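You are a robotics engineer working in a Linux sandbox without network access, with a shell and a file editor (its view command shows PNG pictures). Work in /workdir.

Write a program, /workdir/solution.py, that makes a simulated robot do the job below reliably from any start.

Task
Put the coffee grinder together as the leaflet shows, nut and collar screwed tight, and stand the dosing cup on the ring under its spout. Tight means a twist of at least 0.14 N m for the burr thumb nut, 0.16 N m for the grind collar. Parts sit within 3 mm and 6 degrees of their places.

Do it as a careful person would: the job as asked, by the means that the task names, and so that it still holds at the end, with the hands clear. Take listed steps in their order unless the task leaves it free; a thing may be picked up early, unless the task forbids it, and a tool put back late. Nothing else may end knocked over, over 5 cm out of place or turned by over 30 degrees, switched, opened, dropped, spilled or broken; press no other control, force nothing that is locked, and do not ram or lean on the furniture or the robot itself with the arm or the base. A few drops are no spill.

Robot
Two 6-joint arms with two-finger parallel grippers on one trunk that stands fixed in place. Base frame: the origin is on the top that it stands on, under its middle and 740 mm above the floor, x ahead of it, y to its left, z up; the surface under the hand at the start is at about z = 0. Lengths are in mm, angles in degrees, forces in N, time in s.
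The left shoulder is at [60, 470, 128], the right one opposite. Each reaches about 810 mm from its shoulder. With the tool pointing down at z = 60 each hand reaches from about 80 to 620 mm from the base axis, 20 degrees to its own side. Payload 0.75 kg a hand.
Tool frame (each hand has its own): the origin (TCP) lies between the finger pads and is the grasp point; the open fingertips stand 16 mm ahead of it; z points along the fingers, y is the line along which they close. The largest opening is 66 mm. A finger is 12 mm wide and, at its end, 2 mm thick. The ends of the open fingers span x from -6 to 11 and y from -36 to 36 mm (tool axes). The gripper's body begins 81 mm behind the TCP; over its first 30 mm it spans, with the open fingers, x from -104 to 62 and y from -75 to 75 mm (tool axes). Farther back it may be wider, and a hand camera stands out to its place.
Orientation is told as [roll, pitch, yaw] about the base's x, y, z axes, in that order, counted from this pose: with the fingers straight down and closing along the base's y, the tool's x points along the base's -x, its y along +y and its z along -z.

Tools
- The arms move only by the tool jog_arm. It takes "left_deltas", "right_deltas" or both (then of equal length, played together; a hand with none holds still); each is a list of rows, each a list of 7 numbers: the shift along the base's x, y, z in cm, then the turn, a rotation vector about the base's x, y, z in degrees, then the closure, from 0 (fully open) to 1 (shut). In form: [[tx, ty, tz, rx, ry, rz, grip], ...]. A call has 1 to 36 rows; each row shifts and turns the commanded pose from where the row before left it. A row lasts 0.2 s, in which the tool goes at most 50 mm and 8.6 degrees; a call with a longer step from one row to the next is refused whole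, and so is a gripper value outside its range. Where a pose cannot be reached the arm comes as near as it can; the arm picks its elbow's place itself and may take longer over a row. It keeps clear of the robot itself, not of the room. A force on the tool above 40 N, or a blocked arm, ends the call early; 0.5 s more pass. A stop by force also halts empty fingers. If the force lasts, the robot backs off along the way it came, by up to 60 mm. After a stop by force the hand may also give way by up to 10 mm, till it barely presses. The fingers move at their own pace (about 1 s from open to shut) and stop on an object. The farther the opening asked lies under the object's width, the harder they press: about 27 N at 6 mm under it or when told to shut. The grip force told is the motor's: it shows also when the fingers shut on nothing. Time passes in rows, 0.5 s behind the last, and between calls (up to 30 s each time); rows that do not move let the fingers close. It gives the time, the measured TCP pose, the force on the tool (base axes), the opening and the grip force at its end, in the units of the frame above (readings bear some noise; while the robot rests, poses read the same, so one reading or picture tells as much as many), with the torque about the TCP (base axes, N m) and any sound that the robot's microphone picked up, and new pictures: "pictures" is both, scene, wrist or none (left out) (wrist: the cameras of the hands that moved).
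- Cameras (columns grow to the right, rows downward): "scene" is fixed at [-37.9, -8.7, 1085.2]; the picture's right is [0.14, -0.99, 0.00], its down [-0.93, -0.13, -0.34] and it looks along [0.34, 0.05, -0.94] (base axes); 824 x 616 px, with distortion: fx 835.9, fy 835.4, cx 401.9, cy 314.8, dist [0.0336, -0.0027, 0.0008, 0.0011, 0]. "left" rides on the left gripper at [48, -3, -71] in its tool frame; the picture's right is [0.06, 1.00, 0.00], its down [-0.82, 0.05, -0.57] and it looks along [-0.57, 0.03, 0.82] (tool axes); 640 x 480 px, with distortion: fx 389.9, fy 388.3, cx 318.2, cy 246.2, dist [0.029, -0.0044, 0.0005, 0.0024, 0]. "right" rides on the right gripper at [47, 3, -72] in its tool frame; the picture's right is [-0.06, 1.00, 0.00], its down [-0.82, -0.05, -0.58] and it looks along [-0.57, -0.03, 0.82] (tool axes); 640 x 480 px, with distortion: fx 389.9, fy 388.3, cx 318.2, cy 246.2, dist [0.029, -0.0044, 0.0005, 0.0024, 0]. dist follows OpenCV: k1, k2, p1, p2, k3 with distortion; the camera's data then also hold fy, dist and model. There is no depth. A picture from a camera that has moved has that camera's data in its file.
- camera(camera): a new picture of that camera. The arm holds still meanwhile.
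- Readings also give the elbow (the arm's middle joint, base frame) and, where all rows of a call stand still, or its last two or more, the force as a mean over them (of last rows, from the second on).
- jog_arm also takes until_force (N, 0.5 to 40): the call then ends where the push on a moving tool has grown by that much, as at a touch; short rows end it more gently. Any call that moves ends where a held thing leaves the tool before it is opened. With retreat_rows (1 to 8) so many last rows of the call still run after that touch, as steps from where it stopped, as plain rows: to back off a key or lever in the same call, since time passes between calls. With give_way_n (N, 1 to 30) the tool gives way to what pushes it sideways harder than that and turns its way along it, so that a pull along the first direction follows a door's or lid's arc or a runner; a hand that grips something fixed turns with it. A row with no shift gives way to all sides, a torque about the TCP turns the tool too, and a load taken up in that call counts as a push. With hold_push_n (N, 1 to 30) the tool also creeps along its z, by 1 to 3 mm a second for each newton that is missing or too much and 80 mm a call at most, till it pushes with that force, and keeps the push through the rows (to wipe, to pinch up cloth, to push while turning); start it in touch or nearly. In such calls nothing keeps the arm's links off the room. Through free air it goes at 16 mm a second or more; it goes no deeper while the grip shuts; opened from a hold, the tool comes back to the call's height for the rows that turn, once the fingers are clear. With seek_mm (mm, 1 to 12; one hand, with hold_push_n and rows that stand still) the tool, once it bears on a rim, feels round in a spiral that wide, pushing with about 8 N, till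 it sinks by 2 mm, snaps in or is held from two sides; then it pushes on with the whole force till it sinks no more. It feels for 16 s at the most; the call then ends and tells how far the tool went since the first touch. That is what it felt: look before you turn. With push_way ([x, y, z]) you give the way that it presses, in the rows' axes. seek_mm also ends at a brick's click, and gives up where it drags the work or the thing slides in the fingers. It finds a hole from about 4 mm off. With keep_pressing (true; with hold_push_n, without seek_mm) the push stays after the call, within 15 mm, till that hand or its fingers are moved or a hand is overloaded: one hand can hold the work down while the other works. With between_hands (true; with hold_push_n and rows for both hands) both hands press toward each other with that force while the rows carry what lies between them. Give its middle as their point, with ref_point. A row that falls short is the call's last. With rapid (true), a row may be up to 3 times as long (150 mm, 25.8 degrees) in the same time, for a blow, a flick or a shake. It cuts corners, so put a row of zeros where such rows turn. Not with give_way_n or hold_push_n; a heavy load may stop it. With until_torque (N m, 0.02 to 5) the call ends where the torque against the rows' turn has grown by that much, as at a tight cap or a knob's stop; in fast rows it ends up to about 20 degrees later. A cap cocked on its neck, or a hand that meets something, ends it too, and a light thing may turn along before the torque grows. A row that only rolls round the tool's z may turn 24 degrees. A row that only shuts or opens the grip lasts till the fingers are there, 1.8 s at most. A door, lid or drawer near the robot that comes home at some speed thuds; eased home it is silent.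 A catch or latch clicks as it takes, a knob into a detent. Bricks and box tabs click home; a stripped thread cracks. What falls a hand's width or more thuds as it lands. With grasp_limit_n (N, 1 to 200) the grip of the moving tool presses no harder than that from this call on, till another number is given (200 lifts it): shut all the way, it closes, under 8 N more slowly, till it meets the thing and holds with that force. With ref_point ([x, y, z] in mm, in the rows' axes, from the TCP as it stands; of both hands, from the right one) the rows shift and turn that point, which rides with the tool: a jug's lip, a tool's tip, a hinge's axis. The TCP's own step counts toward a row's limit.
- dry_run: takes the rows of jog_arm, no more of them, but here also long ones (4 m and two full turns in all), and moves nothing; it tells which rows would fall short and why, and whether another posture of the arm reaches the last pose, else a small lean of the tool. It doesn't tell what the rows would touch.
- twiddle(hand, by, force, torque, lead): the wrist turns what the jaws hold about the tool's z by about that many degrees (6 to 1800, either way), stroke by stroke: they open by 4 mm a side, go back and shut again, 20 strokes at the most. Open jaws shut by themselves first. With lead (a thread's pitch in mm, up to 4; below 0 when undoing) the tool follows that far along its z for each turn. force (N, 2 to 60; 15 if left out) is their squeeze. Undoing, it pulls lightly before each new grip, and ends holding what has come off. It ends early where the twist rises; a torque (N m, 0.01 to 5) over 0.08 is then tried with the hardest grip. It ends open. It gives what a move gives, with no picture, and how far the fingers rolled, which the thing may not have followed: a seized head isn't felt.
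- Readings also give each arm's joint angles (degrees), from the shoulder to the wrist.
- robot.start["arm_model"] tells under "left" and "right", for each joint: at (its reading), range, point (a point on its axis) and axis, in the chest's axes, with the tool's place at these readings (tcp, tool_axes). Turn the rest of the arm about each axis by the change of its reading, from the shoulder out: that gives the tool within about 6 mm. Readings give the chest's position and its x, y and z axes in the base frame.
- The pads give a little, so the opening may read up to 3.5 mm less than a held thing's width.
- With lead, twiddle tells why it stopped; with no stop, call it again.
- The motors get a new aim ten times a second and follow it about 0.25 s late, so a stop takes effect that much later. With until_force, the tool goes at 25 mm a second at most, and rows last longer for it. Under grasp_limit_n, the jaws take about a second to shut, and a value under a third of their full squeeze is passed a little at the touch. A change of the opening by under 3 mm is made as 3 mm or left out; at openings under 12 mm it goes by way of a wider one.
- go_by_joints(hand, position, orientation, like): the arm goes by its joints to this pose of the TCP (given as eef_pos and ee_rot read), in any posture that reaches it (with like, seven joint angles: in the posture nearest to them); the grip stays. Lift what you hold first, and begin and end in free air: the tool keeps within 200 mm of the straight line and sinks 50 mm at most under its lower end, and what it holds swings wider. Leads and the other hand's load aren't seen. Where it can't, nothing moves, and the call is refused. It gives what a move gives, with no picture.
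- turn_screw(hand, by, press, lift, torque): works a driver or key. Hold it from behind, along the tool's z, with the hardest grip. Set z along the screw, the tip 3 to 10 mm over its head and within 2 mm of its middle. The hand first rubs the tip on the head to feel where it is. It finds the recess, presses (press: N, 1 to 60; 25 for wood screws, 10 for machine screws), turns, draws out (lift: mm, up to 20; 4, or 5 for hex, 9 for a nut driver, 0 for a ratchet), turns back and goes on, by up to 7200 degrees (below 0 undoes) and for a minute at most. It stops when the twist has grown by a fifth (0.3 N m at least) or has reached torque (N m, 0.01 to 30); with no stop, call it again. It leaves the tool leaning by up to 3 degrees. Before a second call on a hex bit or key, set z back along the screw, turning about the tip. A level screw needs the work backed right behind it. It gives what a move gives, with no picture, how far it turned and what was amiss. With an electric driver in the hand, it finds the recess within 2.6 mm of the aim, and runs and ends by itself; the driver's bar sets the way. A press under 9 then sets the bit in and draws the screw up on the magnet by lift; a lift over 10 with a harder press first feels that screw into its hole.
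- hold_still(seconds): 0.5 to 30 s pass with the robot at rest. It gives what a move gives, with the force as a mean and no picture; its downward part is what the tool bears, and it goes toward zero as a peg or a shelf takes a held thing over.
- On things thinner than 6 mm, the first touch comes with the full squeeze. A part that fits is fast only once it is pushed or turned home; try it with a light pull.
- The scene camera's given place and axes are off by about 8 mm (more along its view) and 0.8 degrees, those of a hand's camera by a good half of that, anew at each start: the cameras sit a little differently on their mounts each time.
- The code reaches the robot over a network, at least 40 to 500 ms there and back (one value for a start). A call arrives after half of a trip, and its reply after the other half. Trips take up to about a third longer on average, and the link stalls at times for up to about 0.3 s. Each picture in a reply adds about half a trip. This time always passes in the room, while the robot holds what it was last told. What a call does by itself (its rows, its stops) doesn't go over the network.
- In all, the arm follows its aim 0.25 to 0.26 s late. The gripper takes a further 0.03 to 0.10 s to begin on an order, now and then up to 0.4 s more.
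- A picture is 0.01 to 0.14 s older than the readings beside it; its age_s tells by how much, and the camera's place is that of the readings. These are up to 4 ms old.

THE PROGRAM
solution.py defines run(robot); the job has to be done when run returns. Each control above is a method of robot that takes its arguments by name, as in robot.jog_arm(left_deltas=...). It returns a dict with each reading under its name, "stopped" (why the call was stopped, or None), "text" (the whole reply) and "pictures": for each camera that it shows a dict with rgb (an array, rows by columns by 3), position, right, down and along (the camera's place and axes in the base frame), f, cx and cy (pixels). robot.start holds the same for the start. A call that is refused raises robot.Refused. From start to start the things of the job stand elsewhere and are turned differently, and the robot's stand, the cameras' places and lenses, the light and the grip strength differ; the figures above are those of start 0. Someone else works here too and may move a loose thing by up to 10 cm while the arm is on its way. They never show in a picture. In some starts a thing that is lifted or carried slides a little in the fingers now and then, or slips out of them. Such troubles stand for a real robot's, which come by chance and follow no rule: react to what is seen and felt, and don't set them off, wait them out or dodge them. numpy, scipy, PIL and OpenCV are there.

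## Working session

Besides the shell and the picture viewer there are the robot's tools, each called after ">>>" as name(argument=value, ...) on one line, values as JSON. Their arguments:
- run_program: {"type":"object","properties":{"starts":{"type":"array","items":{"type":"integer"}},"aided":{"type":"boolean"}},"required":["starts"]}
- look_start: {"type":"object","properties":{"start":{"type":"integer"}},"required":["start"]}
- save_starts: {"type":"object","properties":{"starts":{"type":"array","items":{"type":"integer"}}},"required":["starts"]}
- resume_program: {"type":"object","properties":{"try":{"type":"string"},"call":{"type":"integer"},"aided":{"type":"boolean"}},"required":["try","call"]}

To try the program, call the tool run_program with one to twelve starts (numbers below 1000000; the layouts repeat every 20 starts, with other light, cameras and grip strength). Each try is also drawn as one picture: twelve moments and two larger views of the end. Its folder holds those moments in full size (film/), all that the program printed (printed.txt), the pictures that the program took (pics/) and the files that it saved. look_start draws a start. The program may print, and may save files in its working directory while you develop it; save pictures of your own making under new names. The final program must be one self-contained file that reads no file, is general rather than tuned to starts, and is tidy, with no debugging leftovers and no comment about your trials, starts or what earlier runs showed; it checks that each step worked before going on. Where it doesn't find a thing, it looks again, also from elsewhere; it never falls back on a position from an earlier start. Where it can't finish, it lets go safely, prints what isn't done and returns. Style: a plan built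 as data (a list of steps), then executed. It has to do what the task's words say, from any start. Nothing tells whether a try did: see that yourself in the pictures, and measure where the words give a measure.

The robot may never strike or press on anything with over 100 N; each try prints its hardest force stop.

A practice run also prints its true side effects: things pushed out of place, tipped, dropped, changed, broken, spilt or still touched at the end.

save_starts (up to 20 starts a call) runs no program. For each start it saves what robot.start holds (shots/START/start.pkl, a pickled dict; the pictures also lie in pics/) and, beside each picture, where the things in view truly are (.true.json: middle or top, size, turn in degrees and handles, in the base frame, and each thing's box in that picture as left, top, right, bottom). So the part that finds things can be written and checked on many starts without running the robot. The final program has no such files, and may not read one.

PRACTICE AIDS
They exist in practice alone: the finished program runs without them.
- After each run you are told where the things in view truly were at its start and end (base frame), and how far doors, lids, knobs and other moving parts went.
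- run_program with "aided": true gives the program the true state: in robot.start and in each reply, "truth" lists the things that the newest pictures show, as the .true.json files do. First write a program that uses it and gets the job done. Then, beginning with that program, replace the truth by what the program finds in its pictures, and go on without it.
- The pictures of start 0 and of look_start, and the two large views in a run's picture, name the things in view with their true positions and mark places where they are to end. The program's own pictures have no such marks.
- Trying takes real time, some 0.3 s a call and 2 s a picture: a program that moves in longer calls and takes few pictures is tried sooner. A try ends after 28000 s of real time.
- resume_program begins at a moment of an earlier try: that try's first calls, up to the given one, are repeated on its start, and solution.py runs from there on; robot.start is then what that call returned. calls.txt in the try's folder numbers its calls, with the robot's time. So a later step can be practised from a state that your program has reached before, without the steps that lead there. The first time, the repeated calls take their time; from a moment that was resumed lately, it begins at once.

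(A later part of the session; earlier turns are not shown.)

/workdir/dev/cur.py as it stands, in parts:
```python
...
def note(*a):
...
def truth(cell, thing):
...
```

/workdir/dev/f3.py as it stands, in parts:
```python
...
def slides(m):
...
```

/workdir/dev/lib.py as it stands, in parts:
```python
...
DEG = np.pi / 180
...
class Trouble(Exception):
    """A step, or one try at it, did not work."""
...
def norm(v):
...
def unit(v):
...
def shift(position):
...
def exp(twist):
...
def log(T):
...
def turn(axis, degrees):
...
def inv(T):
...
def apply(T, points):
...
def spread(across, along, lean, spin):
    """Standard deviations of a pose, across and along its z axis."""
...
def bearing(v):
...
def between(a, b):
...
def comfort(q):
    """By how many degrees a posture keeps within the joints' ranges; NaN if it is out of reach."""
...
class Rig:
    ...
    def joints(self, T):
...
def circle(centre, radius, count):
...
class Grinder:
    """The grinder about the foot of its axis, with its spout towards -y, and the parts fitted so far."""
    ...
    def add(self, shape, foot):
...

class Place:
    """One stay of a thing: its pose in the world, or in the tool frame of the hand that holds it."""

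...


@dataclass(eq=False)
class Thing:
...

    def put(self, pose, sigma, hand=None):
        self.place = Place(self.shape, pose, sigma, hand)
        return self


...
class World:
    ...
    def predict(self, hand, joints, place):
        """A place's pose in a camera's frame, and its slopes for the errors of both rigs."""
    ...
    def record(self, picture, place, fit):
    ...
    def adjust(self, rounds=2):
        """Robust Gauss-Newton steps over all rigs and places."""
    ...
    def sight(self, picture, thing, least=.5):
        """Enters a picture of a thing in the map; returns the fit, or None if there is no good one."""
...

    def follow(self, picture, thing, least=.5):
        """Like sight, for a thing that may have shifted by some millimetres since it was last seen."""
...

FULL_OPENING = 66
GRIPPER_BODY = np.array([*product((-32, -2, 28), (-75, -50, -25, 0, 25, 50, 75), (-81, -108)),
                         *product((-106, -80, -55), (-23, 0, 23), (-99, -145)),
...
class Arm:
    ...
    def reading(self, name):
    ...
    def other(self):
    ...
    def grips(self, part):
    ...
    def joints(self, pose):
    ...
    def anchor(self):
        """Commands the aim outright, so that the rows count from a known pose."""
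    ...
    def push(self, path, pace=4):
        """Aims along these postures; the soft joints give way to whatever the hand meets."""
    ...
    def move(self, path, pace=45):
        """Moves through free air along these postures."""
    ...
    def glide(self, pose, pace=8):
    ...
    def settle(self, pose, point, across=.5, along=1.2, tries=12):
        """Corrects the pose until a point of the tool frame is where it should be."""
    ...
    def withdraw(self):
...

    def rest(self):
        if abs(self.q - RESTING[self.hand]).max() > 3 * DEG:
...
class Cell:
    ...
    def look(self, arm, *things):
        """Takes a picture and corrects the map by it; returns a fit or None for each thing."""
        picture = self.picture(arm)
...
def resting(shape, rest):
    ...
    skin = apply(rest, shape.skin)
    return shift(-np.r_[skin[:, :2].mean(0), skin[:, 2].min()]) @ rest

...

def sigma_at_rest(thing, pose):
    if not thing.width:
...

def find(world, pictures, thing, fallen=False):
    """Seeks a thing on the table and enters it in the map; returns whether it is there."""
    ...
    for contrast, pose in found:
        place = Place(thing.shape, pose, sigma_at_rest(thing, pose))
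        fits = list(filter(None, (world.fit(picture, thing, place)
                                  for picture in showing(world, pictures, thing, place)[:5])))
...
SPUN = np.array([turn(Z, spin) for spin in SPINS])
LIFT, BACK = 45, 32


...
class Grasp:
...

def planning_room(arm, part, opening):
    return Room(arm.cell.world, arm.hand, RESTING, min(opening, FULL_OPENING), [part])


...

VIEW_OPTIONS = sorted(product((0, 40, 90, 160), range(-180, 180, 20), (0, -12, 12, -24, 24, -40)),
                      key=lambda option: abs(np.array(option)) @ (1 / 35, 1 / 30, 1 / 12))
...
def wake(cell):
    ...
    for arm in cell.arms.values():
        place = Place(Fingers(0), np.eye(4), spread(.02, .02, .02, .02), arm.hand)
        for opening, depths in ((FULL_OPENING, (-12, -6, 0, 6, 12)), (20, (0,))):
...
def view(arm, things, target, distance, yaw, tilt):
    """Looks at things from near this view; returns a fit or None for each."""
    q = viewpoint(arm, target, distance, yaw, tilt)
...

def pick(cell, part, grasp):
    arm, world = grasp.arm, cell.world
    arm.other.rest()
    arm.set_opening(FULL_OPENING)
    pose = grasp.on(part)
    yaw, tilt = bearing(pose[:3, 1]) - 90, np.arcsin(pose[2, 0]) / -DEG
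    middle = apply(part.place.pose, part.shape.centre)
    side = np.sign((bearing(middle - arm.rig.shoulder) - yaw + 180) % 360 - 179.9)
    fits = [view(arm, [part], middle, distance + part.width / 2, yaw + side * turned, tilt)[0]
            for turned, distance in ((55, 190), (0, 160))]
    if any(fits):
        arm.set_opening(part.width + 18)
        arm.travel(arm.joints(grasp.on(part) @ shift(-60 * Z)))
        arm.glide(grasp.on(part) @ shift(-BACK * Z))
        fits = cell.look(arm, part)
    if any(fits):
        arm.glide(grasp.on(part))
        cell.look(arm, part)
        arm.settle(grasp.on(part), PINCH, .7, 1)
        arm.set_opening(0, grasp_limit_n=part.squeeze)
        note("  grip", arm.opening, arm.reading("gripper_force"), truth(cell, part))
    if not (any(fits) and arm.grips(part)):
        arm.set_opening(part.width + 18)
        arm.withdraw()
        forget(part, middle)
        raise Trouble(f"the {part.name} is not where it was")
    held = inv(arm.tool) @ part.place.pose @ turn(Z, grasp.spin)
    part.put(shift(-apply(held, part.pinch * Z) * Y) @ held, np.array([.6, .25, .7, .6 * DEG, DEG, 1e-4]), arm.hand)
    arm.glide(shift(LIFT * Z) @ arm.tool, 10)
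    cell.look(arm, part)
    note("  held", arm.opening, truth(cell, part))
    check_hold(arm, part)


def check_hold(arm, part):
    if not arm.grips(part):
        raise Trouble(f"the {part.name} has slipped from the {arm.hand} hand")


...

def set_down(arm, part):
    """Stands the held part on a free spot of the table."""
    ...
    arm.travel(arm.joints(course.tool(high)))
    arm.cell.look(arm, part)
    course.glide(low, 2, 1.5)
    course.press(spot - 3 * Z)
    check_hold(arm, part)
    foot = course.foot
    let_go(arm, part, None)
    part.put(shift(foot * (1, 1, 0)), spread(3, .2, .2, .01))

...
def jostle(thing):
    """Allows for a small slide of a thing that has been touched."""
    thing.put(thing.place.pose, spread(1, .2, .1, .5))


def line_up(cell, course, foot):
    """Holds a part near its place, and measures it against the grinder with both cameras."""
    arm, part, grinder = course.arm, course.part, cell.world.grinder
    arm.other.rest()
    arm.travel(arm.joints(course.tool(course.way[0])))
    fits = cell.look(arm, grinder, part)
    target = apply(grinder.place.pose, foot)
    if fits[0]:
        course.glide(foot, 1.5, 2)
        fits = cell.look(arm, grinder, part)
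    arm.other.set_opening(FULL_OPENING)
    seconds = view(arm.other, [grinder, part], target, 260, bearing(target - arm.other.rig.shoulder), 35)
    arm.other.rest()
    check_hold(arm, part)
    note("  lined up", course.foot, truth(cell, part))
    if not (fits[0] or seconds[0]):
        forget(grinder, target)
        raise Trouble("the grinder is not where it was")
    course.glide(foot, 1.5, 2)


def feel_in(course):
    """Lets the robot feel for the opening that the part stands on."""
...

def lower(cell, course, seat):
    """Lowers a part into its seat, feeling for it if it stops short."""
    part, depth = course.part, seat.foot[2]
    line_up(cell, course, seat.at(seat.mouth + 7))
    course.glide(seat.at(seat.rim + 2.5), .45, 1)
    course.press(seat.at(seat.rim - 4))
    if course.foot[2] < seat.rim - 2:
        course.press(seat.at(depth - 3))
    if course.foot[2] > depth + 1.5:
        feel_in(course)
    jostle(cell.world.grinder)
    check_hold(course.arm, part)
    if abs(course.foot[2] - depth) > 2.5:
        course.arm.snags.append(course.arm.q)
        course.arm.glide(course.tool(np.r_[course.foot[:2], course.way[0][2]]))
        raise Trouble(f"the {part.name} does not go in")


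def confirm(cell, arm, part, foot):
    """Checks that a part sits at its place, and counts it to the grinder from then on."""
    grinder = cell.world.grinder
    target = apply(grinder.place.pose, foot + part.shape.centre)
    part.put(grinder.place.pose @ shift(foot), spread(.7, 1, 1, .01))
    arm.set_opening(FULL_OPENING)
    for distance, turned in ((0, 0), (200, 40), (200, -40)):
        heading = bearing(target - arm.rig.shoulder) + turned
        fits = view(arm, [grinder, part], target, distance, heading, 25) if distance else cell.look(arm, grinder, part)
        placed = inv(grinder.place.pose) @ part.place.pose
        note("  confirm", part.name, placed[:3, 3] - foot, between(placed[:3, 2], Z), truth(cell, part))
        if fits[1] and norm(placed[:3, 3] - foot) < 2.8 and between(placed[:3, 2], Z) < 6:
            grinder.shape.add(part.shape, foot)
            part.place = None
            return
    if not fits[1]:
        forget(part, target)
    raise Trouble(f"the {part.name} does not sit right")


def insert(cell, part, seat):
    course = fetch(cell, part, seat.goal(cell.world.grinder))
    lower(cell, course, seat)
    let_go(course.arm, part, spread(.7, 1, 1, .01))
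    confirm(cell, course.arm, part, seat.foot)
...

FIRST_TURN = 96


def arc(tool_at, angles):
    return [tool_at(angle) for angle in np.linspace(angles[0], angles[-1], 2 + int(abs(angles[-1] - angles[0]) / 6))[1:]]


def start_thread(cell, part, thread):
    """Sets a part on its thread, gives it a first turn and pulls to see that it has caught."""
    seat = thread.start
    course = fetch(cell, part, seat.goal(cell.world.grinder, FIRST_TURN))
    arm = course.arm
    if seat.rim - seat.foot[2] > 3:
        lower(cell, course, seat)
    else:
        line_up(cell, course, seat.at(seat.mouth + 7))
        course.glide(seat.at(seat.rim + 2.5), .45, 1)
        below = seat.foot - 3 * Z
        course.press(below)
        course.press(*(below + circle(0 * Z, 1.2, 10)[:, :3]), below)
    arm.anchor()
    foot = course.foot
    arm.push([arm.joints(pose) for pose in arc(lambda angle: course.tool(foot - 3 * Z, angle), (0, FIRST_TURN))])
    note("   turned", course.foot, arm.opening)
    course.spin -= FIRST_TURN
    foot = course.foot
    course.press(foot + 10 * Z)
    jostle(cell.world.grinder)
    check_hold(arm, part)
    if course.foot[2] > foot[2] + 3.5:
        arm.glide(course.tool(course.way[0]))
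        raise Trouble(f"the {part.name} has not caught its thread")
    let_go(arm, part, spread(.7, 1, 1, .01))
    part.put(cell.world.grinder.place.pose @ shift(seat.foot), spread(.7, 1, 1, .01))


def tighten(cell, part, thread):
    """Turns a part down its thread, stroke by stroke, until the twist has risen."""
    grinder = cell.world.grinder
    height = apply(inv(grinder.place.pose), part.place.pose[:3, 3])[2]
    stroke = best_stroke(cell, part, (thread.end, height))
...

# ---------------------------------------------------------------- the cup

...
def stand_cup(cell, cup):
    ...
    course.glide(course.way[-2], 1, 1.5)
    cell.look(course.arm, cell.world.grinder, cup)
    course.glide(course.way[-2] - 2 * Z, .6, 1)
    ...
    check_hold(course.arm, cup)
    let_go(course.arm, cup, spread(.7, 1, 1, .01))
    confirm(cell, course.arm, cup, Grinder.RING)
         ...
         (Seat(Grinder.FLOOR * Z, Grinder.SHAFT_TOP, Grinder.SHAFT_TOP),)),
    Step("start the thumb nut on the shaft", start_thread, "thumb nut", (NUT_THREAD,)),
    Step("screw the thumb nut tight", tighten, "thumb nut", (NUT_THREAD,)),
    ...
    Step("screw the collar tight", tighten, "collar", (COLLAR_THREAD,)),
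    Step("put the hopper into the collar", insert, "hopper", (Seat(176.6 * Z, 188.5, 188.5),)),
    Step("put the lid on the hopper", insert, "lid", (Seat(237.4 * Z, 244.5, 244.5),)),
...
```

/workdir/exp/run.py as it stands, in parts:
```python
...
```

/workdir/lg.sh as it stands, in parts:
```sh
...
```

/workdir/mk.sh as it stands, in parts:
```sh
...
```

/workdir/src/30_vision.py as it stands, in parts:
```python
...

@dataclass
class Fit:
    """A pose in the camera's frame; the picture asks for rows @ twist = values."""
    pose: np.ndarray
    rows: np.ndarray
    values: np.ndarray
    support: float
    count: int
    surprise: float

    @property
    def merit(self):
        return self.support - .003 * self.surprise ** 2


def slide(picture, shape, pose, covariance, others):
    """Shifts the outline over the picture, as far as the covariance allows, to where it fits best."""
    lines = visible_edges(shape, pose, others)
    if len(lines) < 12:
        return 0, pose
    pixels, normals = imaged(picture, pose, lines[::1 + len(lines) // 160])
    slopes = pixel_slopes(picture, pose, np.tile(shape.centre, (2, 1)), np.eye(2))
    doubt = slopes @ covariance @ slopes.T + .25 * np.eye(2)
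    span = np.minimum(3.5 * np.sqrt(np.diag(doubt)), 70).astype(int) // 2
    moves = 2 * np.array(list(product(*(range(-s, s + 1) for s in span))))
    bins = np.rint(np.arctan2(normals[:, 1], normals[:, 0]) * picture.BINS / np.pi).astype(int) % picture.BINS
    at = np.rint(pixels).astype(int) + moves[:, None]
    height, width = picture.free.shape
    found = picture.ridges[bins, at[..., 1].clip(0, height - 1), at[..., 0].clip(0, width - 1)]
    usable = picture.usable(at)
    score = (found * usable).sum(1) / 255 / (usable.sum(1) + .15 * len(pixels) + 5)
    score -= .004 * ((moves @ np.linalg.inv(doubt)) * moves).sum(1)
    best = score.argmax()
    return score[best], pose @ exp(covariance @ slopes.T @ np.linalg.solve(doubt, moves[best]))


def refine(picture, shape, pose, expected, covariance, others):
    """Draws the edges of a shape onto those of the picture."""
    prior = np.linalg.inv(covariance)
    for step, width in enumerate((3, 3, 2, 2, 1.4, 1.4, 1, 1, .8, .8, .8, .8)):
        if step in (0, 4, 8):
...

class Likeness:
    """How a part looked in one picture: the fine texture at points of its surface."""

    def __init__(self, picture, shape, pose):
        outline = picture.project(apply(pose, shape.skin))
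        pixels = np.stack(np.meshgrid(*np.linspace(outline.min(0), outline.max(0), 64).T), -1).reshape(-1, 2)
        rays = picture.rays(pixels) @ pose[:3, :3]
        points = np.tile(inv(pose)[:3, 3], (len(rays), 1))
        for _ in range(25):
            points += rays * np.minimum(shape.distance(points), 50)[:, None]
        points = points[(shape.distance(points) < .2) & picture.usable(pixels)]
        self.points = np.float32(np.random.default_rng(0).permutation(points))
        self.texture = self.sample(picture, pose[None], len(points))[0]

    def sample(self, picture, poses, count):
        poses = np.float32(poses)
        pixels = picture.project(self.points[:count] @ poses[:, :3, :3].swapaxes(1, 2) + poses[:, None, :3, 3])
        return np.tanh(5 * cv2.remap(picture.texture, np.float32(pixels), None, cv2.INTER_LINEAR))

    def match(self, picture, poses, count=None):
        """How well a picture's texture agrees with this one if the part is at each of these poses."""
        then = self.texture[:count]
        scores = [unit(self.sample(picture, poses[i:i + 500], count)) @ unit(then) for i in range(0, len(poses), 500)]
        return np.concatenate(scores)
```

```bash
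cd /workdir && cat > dev/ed.py <<'E'
def sub(f,a,b):
    f='/workdir/src/'+f if '/' not in f else f
    s=open(f).read();assert s.count(a)==1,(f,s.count(a),a);open(f,'w').write(s.replace(a,b))
def cut(f,start,end,b):
    "replaces from start up to (not including) end; end None = to the file's end"
    f='/workdir/src/'+f if '/' not in f else f
    s=open(f).read();assert s.count(start)==1,(f,s.count(start),start);i=s.index(start);j=len(s) if end is None else s.index(end,i+1);open(f,'w').write(s[:i]+b+s[j:])
E
python3 - <<'E'
import sys;sys.path.insert(0,'dev')
from ed import *
cut('30_vision.py','class Likeness:',None,'''class Likeness:
    """How a held part looked in its hand's camera: the fine texture at points of its surface."""
    SLIDES = np.array(list(product(np.arange(-5, 5.1, .8), [0], np.arange(-9, 9.1, .6), range(-24, 25, 3))))
    NUDGES = np.array(list(product((0, -1, 1), repeat=4))) * (1, .5, 1, 4)

    def __init__(self, picture, shape, pose, pivot):
        self.pose, self.pivot = pose, pivot
        outline = picture.project(apply(pose, shape.skin))
        pixels = np.stack(np.meshgrid(*np.linspace(outline.min(0), outline.max(0), 64).T), -1).reshape(-1, 2)
        rays = picture.rays(pixels) @ pose[:3, :3]
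        points = np.tile(inv(pose)[:3, 3], (len(rays), 1))
        for _ in range(25):
            points += rays * np.minimum(shape.distance(points), 50)[:, None]
        points = points[(shape.distance(points) < .2) & picture.usable(pixels)]
        self.points = np.random.default_rng(0).permutation(points)
        self.texture = self.sample(picture, np.zeros((1, 4)), None)[0]

    def motions(self, slides):
        """A slide is a shift in the part's frame and a turn about the line between the pads."""
        T = np.tile(np.eye(4), (len(slides), 1, 1))
        T[:, :3, :3] = Rotation.from_rotvec(slides[:, 3:] * DEG * Y).as_matrix()
        T[:, :3, 3] = slides[:, :3] + self.pivot
        return T @ shift(-self.pivot)

    def sample(self, picture, slides, count):
        poses = self.pose @ self.motions(slides)
        pixels = picture.project(self.points[:count] @ poses[:, :3, :3].swapaxes(1, 2) + poses[:, None, :3, 3])
        return np.tanh(5 * cv2.remap(picture.texture, np.float32(pixels), None, cv2.INTER_LINEAR))

    def merits(self, picture, slides, count=None):
        then = unit(self.texture[:count])
        agreement = [unit(self.sample(picture, some, count)) @ then for some in np.array_split(slides, 1 + len(slides) // 400)]
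        return np.concatenate(agreement) - .02 * norm(slides * (1, 3, .5, .3))

    def track(self, picture):
        """The likeliest slide since then, its merit, and the merit of no slide at all."""
        results = []
        for slide in [np.zeros(4), *self.SLIDES[np.argsort(-self.merits(picture, self.SLIDES, 400))[:4]]]:
            for step in (.4, .4, .2, .2, .1):
                merits = self.merits(picture, slide + step * self.NUDGES)
                slide = slide + step * self.NUDGES[merits.argmax()]
            results.append((slide, merits.max()))
        return *max(results, key=itemgetter(1)), self.merits(picture, np.zeros((1, 4)))[0]
''')
cut('40_world.py','class Place:','@dataclass(eq=False)','''SHOVED, LOOSE = spread(4, .01, .01, 2), spread(3.5, 4, 5, .01)


class Place:
    """One stay of a thing: its pose in the world, or in the tool frame of the hand that holds it.

    sigma tells how well the pose was known at first, and drift how the thing may stray from it later.
    """

    def __init__(self, shape, pose, sigma, drift=SHOVED, hand=None):
        self.shape, self.pose, self.expected = shape, pose, pose
        self.sigma, self.drift, self.hand, self.likeness = sigma, drift, hand, None


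''')
sub('40_world.py','''    def put(self, pose, sigma, hand=None):
        self.place = Place(self.shape, pose, sigma, hand)
        return self
''','''    def put(self, pose, sigma, drift=SHOVED, hand=None):
        self.place = Place(self.shape, pose, sigma, drift, hand)
        return self

    def hold(self, hand, pose, shift_sigma, pivot_sigma):
        self.put(pose, np.array([shift_sigma, .25, shift_sigma, .6 * DEG, pivot_sigma * DEG, 1e-4]), None, hand)
''')
cut('40_world.py','    def follow(self',None,'''    def follow(self, picture, thing):
        """Corrects the map by a picture of a thing. True: it shows; False: it is gone; None: no telling."""
        old = thing.place
        if old.hand == picture.hand:
            return self.follow_load(picture, thing)
        places = [old] if old.drift is None else [old, Place(thing.shape, old.pose, old.drift, old.drift)]
        options = [(fit, place) for place in places if (fit := self.fit(picture, thing, place))]
        note("     follow", picture.hand, thing.name, [(round(f.support, 2), round(f.surprise, 1), f.count) for f, _ in options])
        if not options:
            return None
        fit, place = max(options, key=lambda option: option[0].merit + .05 * (option[1] is old))
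        if fit.support < .5:
            return None if fit.support > .36 or fit.count < 25 else False
        thing.place = place
        self.record(picture, place, fit)
        self.adjust(1 + (place is not old))
        note("       moved" if place is not old else "       same", log(inv(places[-1].expected) @ place.pose) / [1, 1, 1, DEG, DEG, DEG])
        return True

    def follow_load(self, picture, part):
        """Follows a part in the camera's own hand, where it looks the same for as long as it does not slide."""
        old = part.place
        if old.likeness:
            slide, merit, unmoved = old.likeness.track(picture)
            note("     track" if merit < unmoved + .1 and merit > .12 else "     SLID", part.name, slide, merit, unmoved)
            if merit < unmoved + .1 and merit > .12:
                return True
            doubt = .4 * norm(slide * (1, 1, .6, .2)) + 12 * max(.35 - merit, 0)
            part.hold(old.hand, old.pose @ old.likeness.motions(slide[None])[0], .5 + doubt, 1 + 2 * doubt)
        fit = self.sight(picture, part)
        note("     load", fit and (round(fit.support, 2), round(fit.surprise, 1), fit.count))
        self.adjust()
        seen = self.predict(picture.hand, picture.joints, part.place)[0]
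        part.place.likeness = Likeness(picture, part.shape, seen, part.pinch * Z)
        return bool(fit) or None
''')
sub('50_motion.py','returns a fit or None for each thing."""','tells for each thing whether it shows."""')
sub('50_motion.py','''    def rest(self):''','''    def approach(self, pose):
        """Brings the hand to just behind a pose, the last stretch along its fingers."""
        near = pose @ shift(-BACK * Z)
        farther = [q for back in (28, 14) if comfort(q := self.rig.joints(near @ shift(-back * Z))) >= 0]
        self.travel(farther[0] if farther else self.joints(near))
        self.glide(near)

    def rise(self, height):
        self.glide(shift(height * Z) @ self.tool, 10)

    def rest(self):''')
sub('50_motion.py','FULL_OPENING = 66\n','FULL_OPENING, LIFT, BACK = 66, 45, 32\n')
sub('60_planning.py','LIFT, BACK = 45, 32\n','')
sub('55_finding.py','''    return shift(-np.r_[skin[:, :2].mean(0), skin[:, 2].min()]) @ rest''','''    return shift(-np.r_[skin[:, :2].mean(0), min(skin[:, 2].min(), 0)]) @ rest''')
sub('55_finding.py','''        place = Place(thing.shape, pose, sigma_at_rest(thing, pose))
''','''        place = at_rest(thing, pose)
''')
cut('55_finding.py','def sigma_at_rest','def find(','''def at_rest(thing, pose):
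    if not thing.width:
        return Place(thing.shape, pose, np.array([8, 8, 4, 1 * DEG, 1 * DEG, 3 * DEG]))
    if abs(pose[2, 2]) > .99:
        return Place(thing.shape, pose, spread(4, .2, .2, .01))
    return Place(thing.shape, pose, spread(3, 3, 6, .01), LOOSE)


''')
f='70_skills.py'
sub(f,'spread(.02, .02, .02, .02), arm.hand)','spread(.02, .02, .02, .02), hand=arm.hand)')
sub(f,'returns a fit or None for each."""','tells for each whether it shows."""')
cut(f,'def pick(','def check_hold','''def pick(cell, part, grasp):
    arm = grasp.arm
    arm.other.rest()
    arm.set_opening(FULL_OPENING)
    pose = grasp.on(part)
    yaw, tilt = bearing(pose[:3, 1]) - 90, np.arcsin(pose[2, 0]) / -DEG
    middle = apply(part.place.pose, part.shape.centre)
    side = np.sign((bearing(middle - arm.rig.shoulder) - yaw + 180) % 360 - 179.9)
    shown = [view(arm, [part], middle, distance + part.width / 2, yaw + side * turned, tilt)[0]
             for turned, distance in ((55, 190), (0, 160))]
    there = any(shown) and shown[-1] is not False
    if there:
        arm.set_opening(part.width + 18)
        arm.approach(grasp.on(part))
        there = cell.look(arm, part) != [False]
    if there:
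        arm.glide(grasp.on(part))
        cell.look(arm, part)
        arm.settle(grasp.on(part), PINCH, .7, 1)
        arm.set_opening(0, grasp_limit_n=part.squeeze)
        note("  grip", arm.opening, arm.reading("gripper_force"), truth(cell, part))
    if not (there and arm.grips(part)):
        arm.set_opening(part.width + 18)
        arm.withdraw()
        forget(part, middle)
        raise Trouble(f"the {part.name} is not where it was")
    held = inv(arm.tool) @ part.place.pose @ turn(Z, grasp.spin)
    part.hold(arm.hand, shift(-apply(held, part.pinch * Z) * Y) @ held, .6, 1)
    cell.look(arm, part)
    arm.rise(LIFT)
    check_hold(arm, part)
    note("  held", arm.opening, truth(cell, part))


''')
cut(f,'def check_hold','def set_down','''def check_hold(arm, part, *others):
    """Feels whether the part is still in the hand, and looks how it sits there."""
    if not arm.grips(part):
        raise Trouble(f"the {part.name} has slipped from the {arm.hand} hand")
    return arm.cell.look(arm, *others, part)


def let_go(arm, part):
    """Opens the fingers, leaving the part where it is, and backs the hand off."""
    pose = arm.tool @ part.place.pose
    arm.push([arm.q])
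    arm.set_opening(part.width + 7)
    part.put(pose, SEATED, LOOSE)
    arm.glide(arm.tool @ shift(-BACK * Z))


''')
sub(f,'''    arm.cell.look(arm, part)
    course.glide(low, 2, 1.5)
    course.press(spot - 3 * Z)
    check_hold(arm, part)
    foot = course.foot
    let_go(arm, part, None)
''','''    check_hold(arm, part)
    course.glide(low, 2, 1.5)
    course.press(spot - 3 * Z)
    check_hold(arm, part)
    foot = course.foot
    let_go(arm, part)
''')
sub('40_world.py','SHOVED, LOOSE = spread(4, .01, .01, 2), spread(3.5, 4, 5, .01)','SHOVED, SEATED, LOOSE = spread(4, .01, .01, 2), spread(.7, 1, 1, .01), spread(3.5, 4, 5, .01)')
sub(f,'spread(1, .2, .1, .5))','spread(1, .01, .01, .5))')
cut(f,'def line_up','def feel_in','''def line_up(cell, course, foot):
    """Holds a part near its place, and measures it against the grinder with both cameras."""
    arm, part, grinder = course.arm, course.part, cell.world.grinder
    arm.other.rest()
    arm.travel(arm.joints(course.tool(course.way[0])))
    shown = check_hold(arm, part, grinder)[:1]
    target = apply(grinder.place.pose, foot)
    if shown[0]:
        course.glide(foot, 1.5, 2)
        shown += check_hold(arm, part, grinder)[:1]
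    arm.other.set_opening(FULL_OPENING)
    shown += view(arm.other, [grinder, part], target, 230, bearing(target - arm.other.rig.shoulder), 35)[:1]
    arm.other.rest()
    note("  lined up", course.foot, truth(cell, part))
    if not any(shown) or shown[-1] is False:
        forget(grinder, target)
        raise Trouble("the grinder is not where it was")
    course.glide(foot, 1.5, 2)
    check_hold(arm, part)


''')
cut(f,'def lower(','def confirm','''def lower(cell, course, seat):
    """Lowers a part into its seat, feeling for it if it stops short."""
    arm, part, depth = course.arm, course.part, seat.foot[2]
    line_up(cell, course, seat.at(seat.mouth + 7))
    course.glide(seat.at(seat.rim + 2.5), .45, 1)
    below = seat.at(seat.rim - 4)
    course.press(below)
    for radius in (1.2, 2.2):
        if course.foot[2] > seat.rim - 2:
            course.rub(below, radius)
    if course.foot[2] < seat.rim - 2:
        course.press(seat.at(depth - 3))
    check_hold(arm, part)
    if course.foot[2] > depth + 2.5:
        feel_in(course)
        check_hold(arm, part)
    jostle(cell.world.grinder)
    note("  lowered", course.foot, truth(cell, part))
    if course.foot[2] > depth + max(2.5, (seat.rim - depth) / 3):
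        arm.snags.append(arm.q)
        arm.rise(course.way[0][2] - course.foot[2])
        raise Trouble(f"the {part.name} does not go in")


''')
sub('60_planning.py','''

def planning_room''','''
    def rub(self, foot, radius):
        self.press(*circle(foot, radius, 10)[:, :3], foot)


def planning_room''')
cut(f,'def confirm','def insert','''def confirm(cell, arm, part, foot):
    """Checks that a part sits at its place, and counts it to the grinder from then on."""
    grinder = cell.world.grinder
    target = apply(grinder.place.pose, foot + part.shape.centre)
    part.put(grinder.place.pose @ shift(foot), SEATED, LOOSE)
    arm.set_opening(FULL_OPENING)
    for distance, turned in ((0, 0), (170, 40), (170, -40)):
        heading = bearing(target - arm.rig.shoulder) + turned
        shown = view(arm, [grinder, part], target, distance, heading, 25) if distance else cell.look(arm, grinder, part)
        placed = inv(grinder.place.pose) @ part.place.pose
        note("  confirm", part.name, shown, placed[:3, 3] - foot, between(placed[:3, 2], Z), truth(cell, part))
        if shown[1] and norm(placed[:3, 3] - foot) < 2.8 and between(placed[:3, 2], Z) < 6:
            grinder.shape.add(part.shape, foot)
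            part.place = None
            return
    if not shown[1]:
        forget(part, target)
    raise Trouble(f"the {part.name} does not sit right")


''')
s=open('src/'+f).read().replace('let_go(course.arm, part, spread(.7, 1, 1, .01))','let_go(course.arm, part)').replace('let_go(course.arm, cup, spread(.7, 1, 1, .01))','let_go(course.arm, cup)').replace('cell.look(course.arm, cell.world.grinder, cup)','check_hold(course.arm, cup, cell.world.grinder)');open('src/'+f,'w').write(s)
cut(f,'FIRST_TURN = 96','# ---------------------------------------------------------------- the cup','''FIRST_TURN = 96


def start_thread(cell, part, thread):
    """Sets a part on its thread, gives it a first turn and pulls to see that it has caught."""
    seat = thread.start
    course = fetch(cell, part, seat.goal(cell.world.grinder, FIRST_TURN))
    arm = course.arm
    if seat.rim - seat.foot[2] > 3:
        lower(cell, course, seat)
    else:
        line_up(cell, course, seat.at(seat.mouth + 7))
        course.glide(seat.at(seat.rim + 2.5), .45, 1)
        course.press(seat.foot - 3 * Z)
        course.rub(seat.foot - 3 * Z, 1.2)
    arm.anchor()
    foot = course.foot
    arm.push([arm.joints(course.tool(foot - 3 * Z, angle)) for angle in range(6, FIRST_TURN + 1, 6)])
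    note("   turned", course.foot, arm.opening)
    course.spin -= FIRST_TURN
    course.press(course.foot + 10 * Z)
    jostle(cell.world.grinder)
    check_hold(arm, part)
    note("   pulled", course.foot, truth(cell, part))
    if course.foot[2] > seat.foot[2] + 3.5:
        arm.rise(course.way[0][2] - course.foot[2])
        raise Trouble(f"the {part.name} has not caught its thread")
    let_go(arm, part)
    part.put(cell.world.grinder.place.pose @ shift(seat.foot), SEATED, LOOSE)


def height_on_axis(cell, part):
    """How high a part sits on the grinder's axis; infinite if it is elsewhere."""
    if not part.place or part.place.hand:
        return np.inf
    placed = inv(cell.world.grinder.place.pose) @ part.place.pose
    return placed[2, 3] if norm(placed[:2, 3]) < 4 and between(placed[:3, 2], Z) < 12 else np.inf


def take_up(cell, part, thread, stroke):
    """Takes a new grip on a part that is on its thread, at the start of a stroke."""
    arm, grinder = stroke.arm, cell.world.grinder
    jostle(grinder)
    part.put(grinder.place.pose @ shift(stroke.height * Z), SEATED, LOOSE)
    shown = cell.look(arm, grinder, part)[1]
    note("   ", truth(cell, part))
    if shown is False:
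        forget(part, part.place.pose[:3, 3])
    if height_on_axis(cell, part) < thread.start.rim + 2:
        stroke.height = max(height_on_axis(cell, part), thread.end)
        arm.settle(stroke.tool(stroke.spins[0]), PINCH, .8, 1.2)
        arm.set_opening(0, grasp_limit_n=part.squeeze)
        if arm.grips(part):
            return
    arm.set_opening(part.width + 10)
    raise Trouble(f"the {part.name} is not on its thread")


def tighten(cell, part, thread):
    """Turns a part down its thread, stroke by stroke, until the twist has risen in two grips."""
    stroke = best_stroke(cell, part, height_on_axis(cell, part), thread.end)
    arm, first, last = stroke.arm, *stroke.spins[[0, -1]]
    note("STROKE", arm.hand, between(stroke.grip[:3, 2], -Z), first - last)
    arm.other.rest()
    arm.set_opening(part.width + 10)
    arm.approach(stroke.tool(first))
    cell.look(arm, cell.world.grinder, part)
    arm.glide(stroke.tool(first))
    easy, rises, bites, sink = [list(stroke.twists())], [], 0, thread.pitch * (first - last) / 360
    note("  idle", np.array(easy[0]))
    for _ in range(int(2 * (stroke.height - thread.end) / sink) + 8):
        arm.move(stroke.postures(stroke.spin, first))
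        take_up(cell, part, thread, stroke)
        left, twists = stroke.height - thread.end, []
        if left > sink + 1.5 and len(easy) > 2:
            arm.push(stroke.postures(first, last), 20)
        else:
            for twist, usual in zip(stroke.twists(), np.median(easy, axis=0)):
                twists.append(twist)
                rises.append(twist - usual)
                if len(rises) >= thread.steps and np.mean(rises[-thread.steps:]) > thread.rise:
                    note("  BITE", np.array(rises[-thread.steps:]))
                    rises, bites = [], bites + (left < sink + 1)
                    break
            else:
                easy += [twists] * int(left > sink)
        note("  stroke", stroke.height, np.array(twists), apply(inv(cell.world.grinder.place.pose) @ arm.tool, PINCH), arm.opening, arm.reading("gripper_force"), truth(cell, part))
        arm.set_opening(part.width + 10)
        if bites >= 2 and left < 1:
            jostle(cell.world.grinder)
            arm.glide(arm.tool @ shift(-BACK * Z))
            confirm(cell, arm, part, thread.end * Z)
            return
        stroke.height = max(stroke.height - sink, thread.end)
    raise Trouble(f"the {part.name} does not come tight")


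def screw_on(cell, part, thread):
    if height_on_axis(cell, part) > thread.start.rim + 2:
        start_thread(cell, part, thread)
    tighten(cell, part, thread)


''')
cut('60_planning.py','@dataclass\nclass Stroke','VIEW_OPTIONS','''@dataclass
class Stroke:
    """The spins about the grinder's axis through which an arm turns a part that sits at this height."""
    arm: Arm
    grip: np.ndarray
    spins: np.ndarray
    height: float
    spin: float = None

    def tool(self, spin):
        return self.arm.cell.world.grinder.place.pose @ shift(self.height * Z) @ turn(Z, spin) @ self.grip

    def postures(self, first, last):
        self.spin = last
        spins = np.linspace(first, last, 2 + int(abs(last - first) / 6))[1:]
        return [self.arm.joints(self.tool(spin)) for spin in spins]

    def twists(self):
        """Turns step by step, and yields the twist after each step."""
        for first, last in zip(self.spins, self.spins[1:]):
            self.arm.push(self.postures(first, last), 20)
            yield self.arm.reading("ft_torque")[2]


def best_stroke(cell, part, height, end):
    """The longest stroke for a part whose foot goes down the grinder's axis from a height to its end."""
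    options = []
    for tilt, arm in product((0, 10, 20, 28, 36, 44, 52), cell.arms.values()):
        room, hold = planning_room(arm, part, part.width + 10), grip(part.pinch, tilt)
        efforts = efforts_round(arm, room, cell.world.grinder, np.outer((end, height), Z), hold)
        for start in range(len(SPINS)):
            run = np.roll(efforts[::-1], start + 1)[:71]
            count = np.cumprod(run < np.min(efforts) + 4).sum()
            if count > 8:
                stroke = Stroke(arm, hold, SPINS[start] - SPINS[:count:2], height)
                options.append((count / 2 - tilt / 7 - run[:count].mean(), stroke))
    if not options:
        raise Trouble(f"neither arm can turn the {part.name}")
    return max(options, key=itemgetter(0))[1]


''')
cut('80_plan.py','    Step("start the thumb nut','    Step("put the hopper','''    Step("screw the thumb nut tight on the shaft", screw_on, "thumb nut", (NUT_THREAD,)),
    Step("set the ring burr on the springs", insert, "ring burr", (Seat(139 * Z, Grinder.SEAT, 176),)),
    Step("screw the collar tight over the ring burr", screw_on, "collar", (COLLAR_THREAD,)),
''')
E
cat > build.py <<'E'
"build.py [final | exp.py ...]: concatenates src/*.py to dev/lib.py and to solution.py"
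import sys,glob,re
src=''.join(open(f).read() for f in sorted(glob.glob('/workdir/src/*.py')))
open('/workdir/dev/lib.py','w').write(src)
if sys.argv[1:]==['final']:
    open('/workdir/solution.py','w').write(re.sub(r'(?m)^ *note\(.*\n','',src))
elif len(sys.argv)>1:
    open('/workdir/solution.py','w').write(src+''.join('\n\n'+open(f).read() for f in sys.argv[1:]))
E
cat > lf.sh <<'E'
#!/bin/sh
# lf.sh RUN [width]: the log without vision details
./lg.sh $1 ${2:-150} | grep -v "^ follow\|^ same\|^ track\|^ load\|^ settle\|^ -\?[0-9]"
E
./mk.sh all; cp dev/cur.py dev/cur31.py; python3 -m pyflakes dev/cur.py 2>&1 | head
```

```text
python3.13: No module named pyflakes
```

```bash
cd /workdir && python3 - <<'E'
import sys;sys.path.insert(0,'dev')
from ed import *
cut('70_skills.py','    note("  lined up"','def feel_in','''    shown += check_hold(arm, part, grinder)[:1]
    note("  lined up", course.foot, shown, truth(cell, part))
    if not any(shown[-2:] if False in shown[-2:] else shown):
        forget(grinder, target)
        raise Trouble("the grinder is not where it was")
    course.glide(foot, 1.5, 2)


''')
E
./mk.sh all; cp dev/cur.py dev/cur31.py
```

```text
(no output)
```

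>>> run_program(starts=[1,2,3,4], aided=true)

```text
start 1: the program ran to its end; ended at 1567 s after 834 calls; force stops 0; side effects: none; picture: runs/031_start1/film.png
truly, at the start (base frame, mm): coffee grinder middle [305.0, -6.0, 85.0], turned -28.0 degrees; burr spring middle [294.0, 322.0, 13.0], turned -25.0 degrees; burr spring middle [272.0, 194.0, 13.0], turned -6.0 degrees; burr spring middle [136.0, 216.0, 13.0], turned 62.0 degrees; cone burr middle [161.0, 25.0, 17.0], turned -107.0 degrees; ring burr middle [52.0, 301.0, 15.0], turned 162.0 degrees; bean hopper middle [313.0, -330.0, 34.0], turned 167.0 degrees; hopper lid middle [258.0, -241.0, 14.0], turned -22.0 degrees; dosing cup middle [130.0, -288.0, 29.0], turned -30.0 degrees; burr thumb nut middle [384.0, 170.0, 8.0], turned 177.0 degrees; grind collar middle [498.0, -146.0, 26.0], turned -133.0 degrees; spring block middle [320.0, 225.0, 8.0], turned -90.0 degrees; grinder leaflet middle [551.0, 272.0, 133.0], turned -86.0 degrees
truly, at the end (base frame, mm): coffee grinder middle [305.0, -6.0, 85.0], turned -28.0 degrees; bean hopper middle [318.0, 18.0, 211.0], turned -120.0 degrees; hopper lid middle [319.0, 18.0, 252.0], turned 83.0 degrees; dosing cup middle [274.0, -63.0, 39.0], turned 77.0 degrees; grind collar middle [319.0, 19.0, 163.0], turned -74.0 degrees; spring block middle [320.0, 225.0, 8.0], turned -90.0 degrees; grinder leaflet middle [551.0, 272.0, 133.0], turned -86.0 degrees
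done

start 2: the program ran to its end; ended at 1566 s after 884 calls; force stops 0; side effects: none; picture: runs/031_start2/film.png
truly, at the start (base frame, mm): coffee grinder middle [280.0, 3.0, 85.0], turned -84.0 degrees; burr spring middle [400.0, 246.0, 13.0], turned -124.0 degrees; burr spring middle [247.0, 252.0, 13.0], turned -135.0 degrees; burr spring middle [483.0, -44.0, 13.0], turned 105.0 degrees; cone burr middle [382.0, 175.0, 17.0], turned 143.0 degrees; ring burr middle [224.0, 176.0, 15.0], turned 127.0 degrees; bean hopper middle [180.0, -171.0, 34.0], turned 78.0 degrees; hopper lid middle [41.0, -290.0, 14.0], turned -1.0 degrees; dosing cup middle [78.0, -93.0, 29.0], turned -10.0 degrees; burr thumb nut middle [278.0, 465.0, 8.0], turned 140.0 degrees; grind collar middle [284.0, -370.0, 26.0], turned -22.0 degrees; spring block middle [320.0, 225.0, 8.0], turned -90.0 degrees; grinder leaflet middle [547.0, 327.0, 133.0], turned -91.0 degrees
truly, at the end (base frame, mm): coffee grinder middle [280.0, 3.0, 85.0], turned -84.0 degrees; bean hopper middle [307.0, 6.0, 211.0], turned 79.0 degrees; hopper lid middle [307.0, 6.0, 252.0], turned -141.0 degrees; dosing cup middle [216.0, -3.0, 39.0], turned -86.0 degrees; grind collar middle [308.0, 6.0, 163.0], turned 39.0 degrees; spring block middle [320.0, 225.0, 8.0], turned -90.0 degrees; grinder leaflet middle [547.0, 327.0, 133.0], turned -91.0 degrees
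done

start 3: the program ran to its end; ended at 1634 s after 981 calls; force stops 0; side effects: none; picture: runs/031_start3/film.png
truly, at the start (base frame, mm): coffee grinder middle [284.0, -73.0, 85.0], turned 89.0 degrees; burr spring middle [201.0, 146.0, 13.0], turned -70.0 degrees; burr spring middle [313.0, 63.0, 13.0], turned -62.0 degrees; burr spring middle [427.0, -77.0, 13.0], turned 118.0 degrees; cone burr middle [346.0, 128.0, 17.0], turned -64.0 degrees; ring burr middle [268.0, 253.0, 15.0], turned 108.0 degrees; bean hopper middle [408.0, -328.0, 34.0], turned -88.0 degrees; hopper lid middle [198.0, -262.0, 14.0], turned -58.0 degrees; dosing cup middle [206.0, 87.0, 29.0], turned -11.0 degrees; burr thumb nut middle [279.0, 102.0, 8.0], turned -136.0 degrees; grind collar middle [515.0, -58.0, 26.0], turned -37.0 degrees; spring block middle [420.0, 225.0, 8.0], turned -90.0 degrees; grinder leaflet middle [656.0, 334.0, 133.0], turned -92.0 degrees
truly, at the end (base frame, mm): coffee grinder middle [286.0, -80.0, 85.0], turned 85.0 degrees; bean hopper middle [259.0, -77.0, 211.0], turned -47.0 degrees; hopper lid middle [259.0, -77.0, 252.0], turned -53.0 degrees; dosing cup middle [353.0, -84.0, 39.0], turned 148.0 degrees; grind collar middle [259.0, -77.0, 163.0], turned -15.0 degrees; spring block middle [420.0, 225.0, 8.0], turned -90.0 degrees
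done

start 4: the program ran to its end; ended at 2013 s after 920 calls; force stops 0; side effects: none; picture: runs/031_start4/film.png
truly, at the start (base frame, mm): coffee grinder middle [201.0, 65.0, 85.0], turned 179.0 degrees; burr spring middle [-5.0, 256.0, 13.0], turned -105.0 degrees; burr spring middle [61.0, 224.0, 13.0], turned 119.0 degrees; burr spring middle [157.0, 210.0, 13.0], turned 74.0 degrees; cone burr middle [213.0, -146.0, 17.0], turned 89.0 degrees; ring burr middle [224.0, 423.0, 15.0], turned 59.0 degrees; bean hopper middle [284.0, -333.0, 34.0], turned 44.0 degrees; hopper lid middle [115.0, -217.0, 14.0], turned -100.0 degrees; dosing cup middle [123.0, -122.0, 29.0], turned 113.0 degrees; grind collar middle [385.0, -203.0, 26.0], turned 163.0 degrees; grinder leaflet middle [494.0, 249.0, 133.0], turned -84.0 degrees; spring block middle [270.0, 275.0, 8.0], turned -90.0 degrees
truly, at the end (base frame, mm): coffee grinder middle [201.0, 66.0, 85.0], turned 179.0 degrees; bean hopper middle [201.0, 37.0, 211.0], turned 77.0 degrees; hopper lid middle [201.0, 37.0, 252.0], turned -103.0 degrees; dosing cup middle [205.0, 129.0, 39.0], turned 73.0 degrees; grind collar middle [201.0, 38.0, 163.0], turned -139.0 degrees; spring block middle [270.0, 275.0, 8.0], turned -90.0 degrees; grinder leaflet middle [494.0, 249.0, 133.0], turned -84.0 degrees
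done
```

```bash
cd /workdir; cat > ev.sh <<'E'
#!/bin/sh
# ev.sh RUN: the unusual events of each start
for d in /workdir/runs/$1*; do r=$(basename $d); echo "#### $r $(grep -m1 ' grip ' $d/log.txt | cut -c1-18) $(tail -1 $d/log.txt | cut -c1-40)"; ./lg.sh $r ${2:-150} | grep "TROUBLE\|FORGET\|SLID\|STOP\|seek ->\|^ moved\|BITE\|STROKE\|SET DOWN\|REFUSED\|Error\|Traceback" | sed 's/\["\(left\|right\) joints.*//;s/, .stopped in.*//' ; done
E
chmod +x ev.sh; ./ev.sh 031
```

```text
#### 031_start1   grip 8.5 32.9 T: real 2019.69 calls 834
 moved [-1.22 0.93 -1.27 -2.16 -3.43 0. ]
STROKE left 10.0 176
 BITE [0.01 0.04 0. 0.03 0.1 0.11 0.19 0.19 0.22]
 BITE [0.1 0.26 0.1 0.14 0.12 0.3 0.26 0.07 0.21]
 SLID collar [-0. 0. -0.3 -1.4] 0.61 0.46
STROKE left 10.0 168
 BITE [0.19 0.29]
 BITE [0.82 0.51]
SET DOWN hopper [120. 120. 0.]
 SLID hopper [-0.3 0.1 0.3 -0.4] 0.51 0.41
 SLID hopper [-0.3 0.05 0.7 0.4 ] 0.58 0.29
 SLID hopper [ 0.2 0. -0.1 -0.8] 0.57 0.46
 SLID hopper [-0.2 0. 0.3 1.6] 0.16 0.0
 SLID cup [ 0.7 -0.05 -0.2 0.6 ] 0.73 0.3
 SLID cup [ 0.3 -0.05 0. 1.2 ] 0.76 0.28
#### 031_start2   grip 8.4 33.2 T: real 2175.13 calls 884
 SLID spring 2 [-0.6 -0.15 0.1 2. ] 0.25 0.14
 SLID thumb nut [-0.1 0. -0.7 -5.8] 0.24 0.01
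TROUBLE the thumb nut has not caught its thread
 SLID thumb nut [0.1 0.05 1.1 0.8 ] 0.27 -0.09
 SLID thumb nut [ 0.2 0.15 -0.9 -4.8 ] 0.16 -0.03
STROKE left 10.0 168
 BITE [-0.01 0.04 0.05 0.1 0.22 0.16 0.08 0.11 0.23]
 BITE [0.12 0.1 0.17 0.14 0.09 0.19 0.18 0.13 0.06]
 SLID collar [ 0.1 0.1 -0.7 -1.6] 0.41 0.28
STROKE left 10.0 152
 BITE [0.24 0.55]
 BITE [0.42 0.99]
 STOP right stopped in row 10 (right hand): it sank and bears again, or is held from two sides; the commanded pose is now the measured one ["right joi
 seek -> [ -5.95 3.82 171.29] ['the right tool went since the first touch: [0.2, 0.9, -5.6]'
 SLID hopper [ 1.3 -0.55 4.1 4.2 ] 0.04 -0.02
 seek -> [ -7.24 1.61 238.29] ['the right tool went since the first touch: [0.5, 5.0, 0.3]']
 SLID lid [ 1.2 -0.1 0.8 5.2] 0.18 0.07
 STOP right None ["right hand out of reach, approached as far as the arm can: row 1 (row 1: the arm can't take that pose from this posture; short by 0
 SLID cup [-0.3 0.05 0.1 -0.4 ] 0.71 0.5
 SLID cup [-1.3 -0.15 0.3 0. ] 0.5 0.4
 SLID cup [ 0.1 -0.05 0.1 1.2 ] 0.48 0.29
#### 031_start3   grip 8.4 28.4 T: real 2079.86 calls 981
 SLID spring 2 [-0.7 0.05 0.5 3.4 ] 0.66 0.51
 SLID spring 2 [ 2.2 -0.15 -1.8 -3. ] 0.61 0.47
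 STOP right stopped in row 10 (right hand): it sank and bears again, or is held from two sides; the commanded pose is now the measured one ["right joi
 seek -> [-21.53 -11.82 131.16] ['the right tool went since the first touch: [-0.2, -1.8, -7.2]'
 SLID spring 2 [ 1. 0.2 -0.8 9.8] 0.33 -0.09
 moved [-0.12 0.2 0.12 -0.89 -7.15 0. ]
 moved [ 0.55 0.55 1.3 5.02 -2.9 -0.01]
TROUBLE the spring 2 does not sit right
 moved [-1.91 -0.98 -3.96 -3.98 8.37 0. ]
 moved [-0.59 -4.2 2.41 -7.22 -0.03 0.05]
 SLID spring 2 [ 2.1 -0.4 -3.9 7.8] 0.33 -0.26
 moved [-2.46 -1.72 0. 0. 0. -2.27]
 SLID spring 2 [-1.4 0.2 2.6 -3.8] 0.39 0.06
 STOP right stopped in row 10 (right hand): it sank and bears again, or is held from two sides; the commanded pose is now the measured one ["right joi
 seek -> [-18.98 -12.39 127.46] ['the right tool went since the first touch: [-0.1, -1.8, -11.7]'
 SLID spring 2 [1.9 0.05 2.7 3.2 ] 0.29 -0.02
 SLID thumb nut [-1.7 0. -2.3 2.2] 0.41 -0.09
STROKE right 0.0 280
 BITE [ 0.03 0. -0.03 0.15 0.07 0.11 0.22 0.14 0.09]
 BITE [0.02 0.16 0.21 0.12 0.1 0.2 0.13 0.09 0.04]
STROKE right 0.0 280
 BITE [0.22 0.3 ]
 BITE [0.27 0.91]
 SLID hopper [-0.3 0. 0.3 -0.4] 0.64 0.54
 SLID cup [ 0.6 -0.05 -0.2 0.8 ] 0.65 0.48
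 SLID cup [0.4 0.1 0.2 0. ] 0.62 0.35
#### 031_start4   grip 8.7 22.9 T: real 2469.06 calls 920
 SLID spring 2 [ 2.6 0. -2.6 -3. ] 0.45 0.31
 SLID thumb nut [-1.5 0.35 2.1 1. ] 0.14 0.03
 SLID thumb nut [ -0.5 -0.25 -1.5 -14.6 ] 0.15 -0.07
STROKE left 0.0 280
 BITE [0.04 0.05 0. 0.09 0.08 0.19 0.13 0.13 0.13]
 BITE [0.08 0.19 0.09 0.07 0.15 0.08 0.09 0.04 0.19]
STROKE left 0.0 280
 BITE [0.28 0.28]
 BITE [0.47 0.45]
 FORGET hopper [ 288.02 -331.58 34. ]
TROUBLE the hopper is not where it was
 SLID cup [0.5 0. 0. 0.8] 0.72 0.28
 SLID cup [ 0.5 -0.05 -0.1 1.6 ] 0.61 -0.0
```

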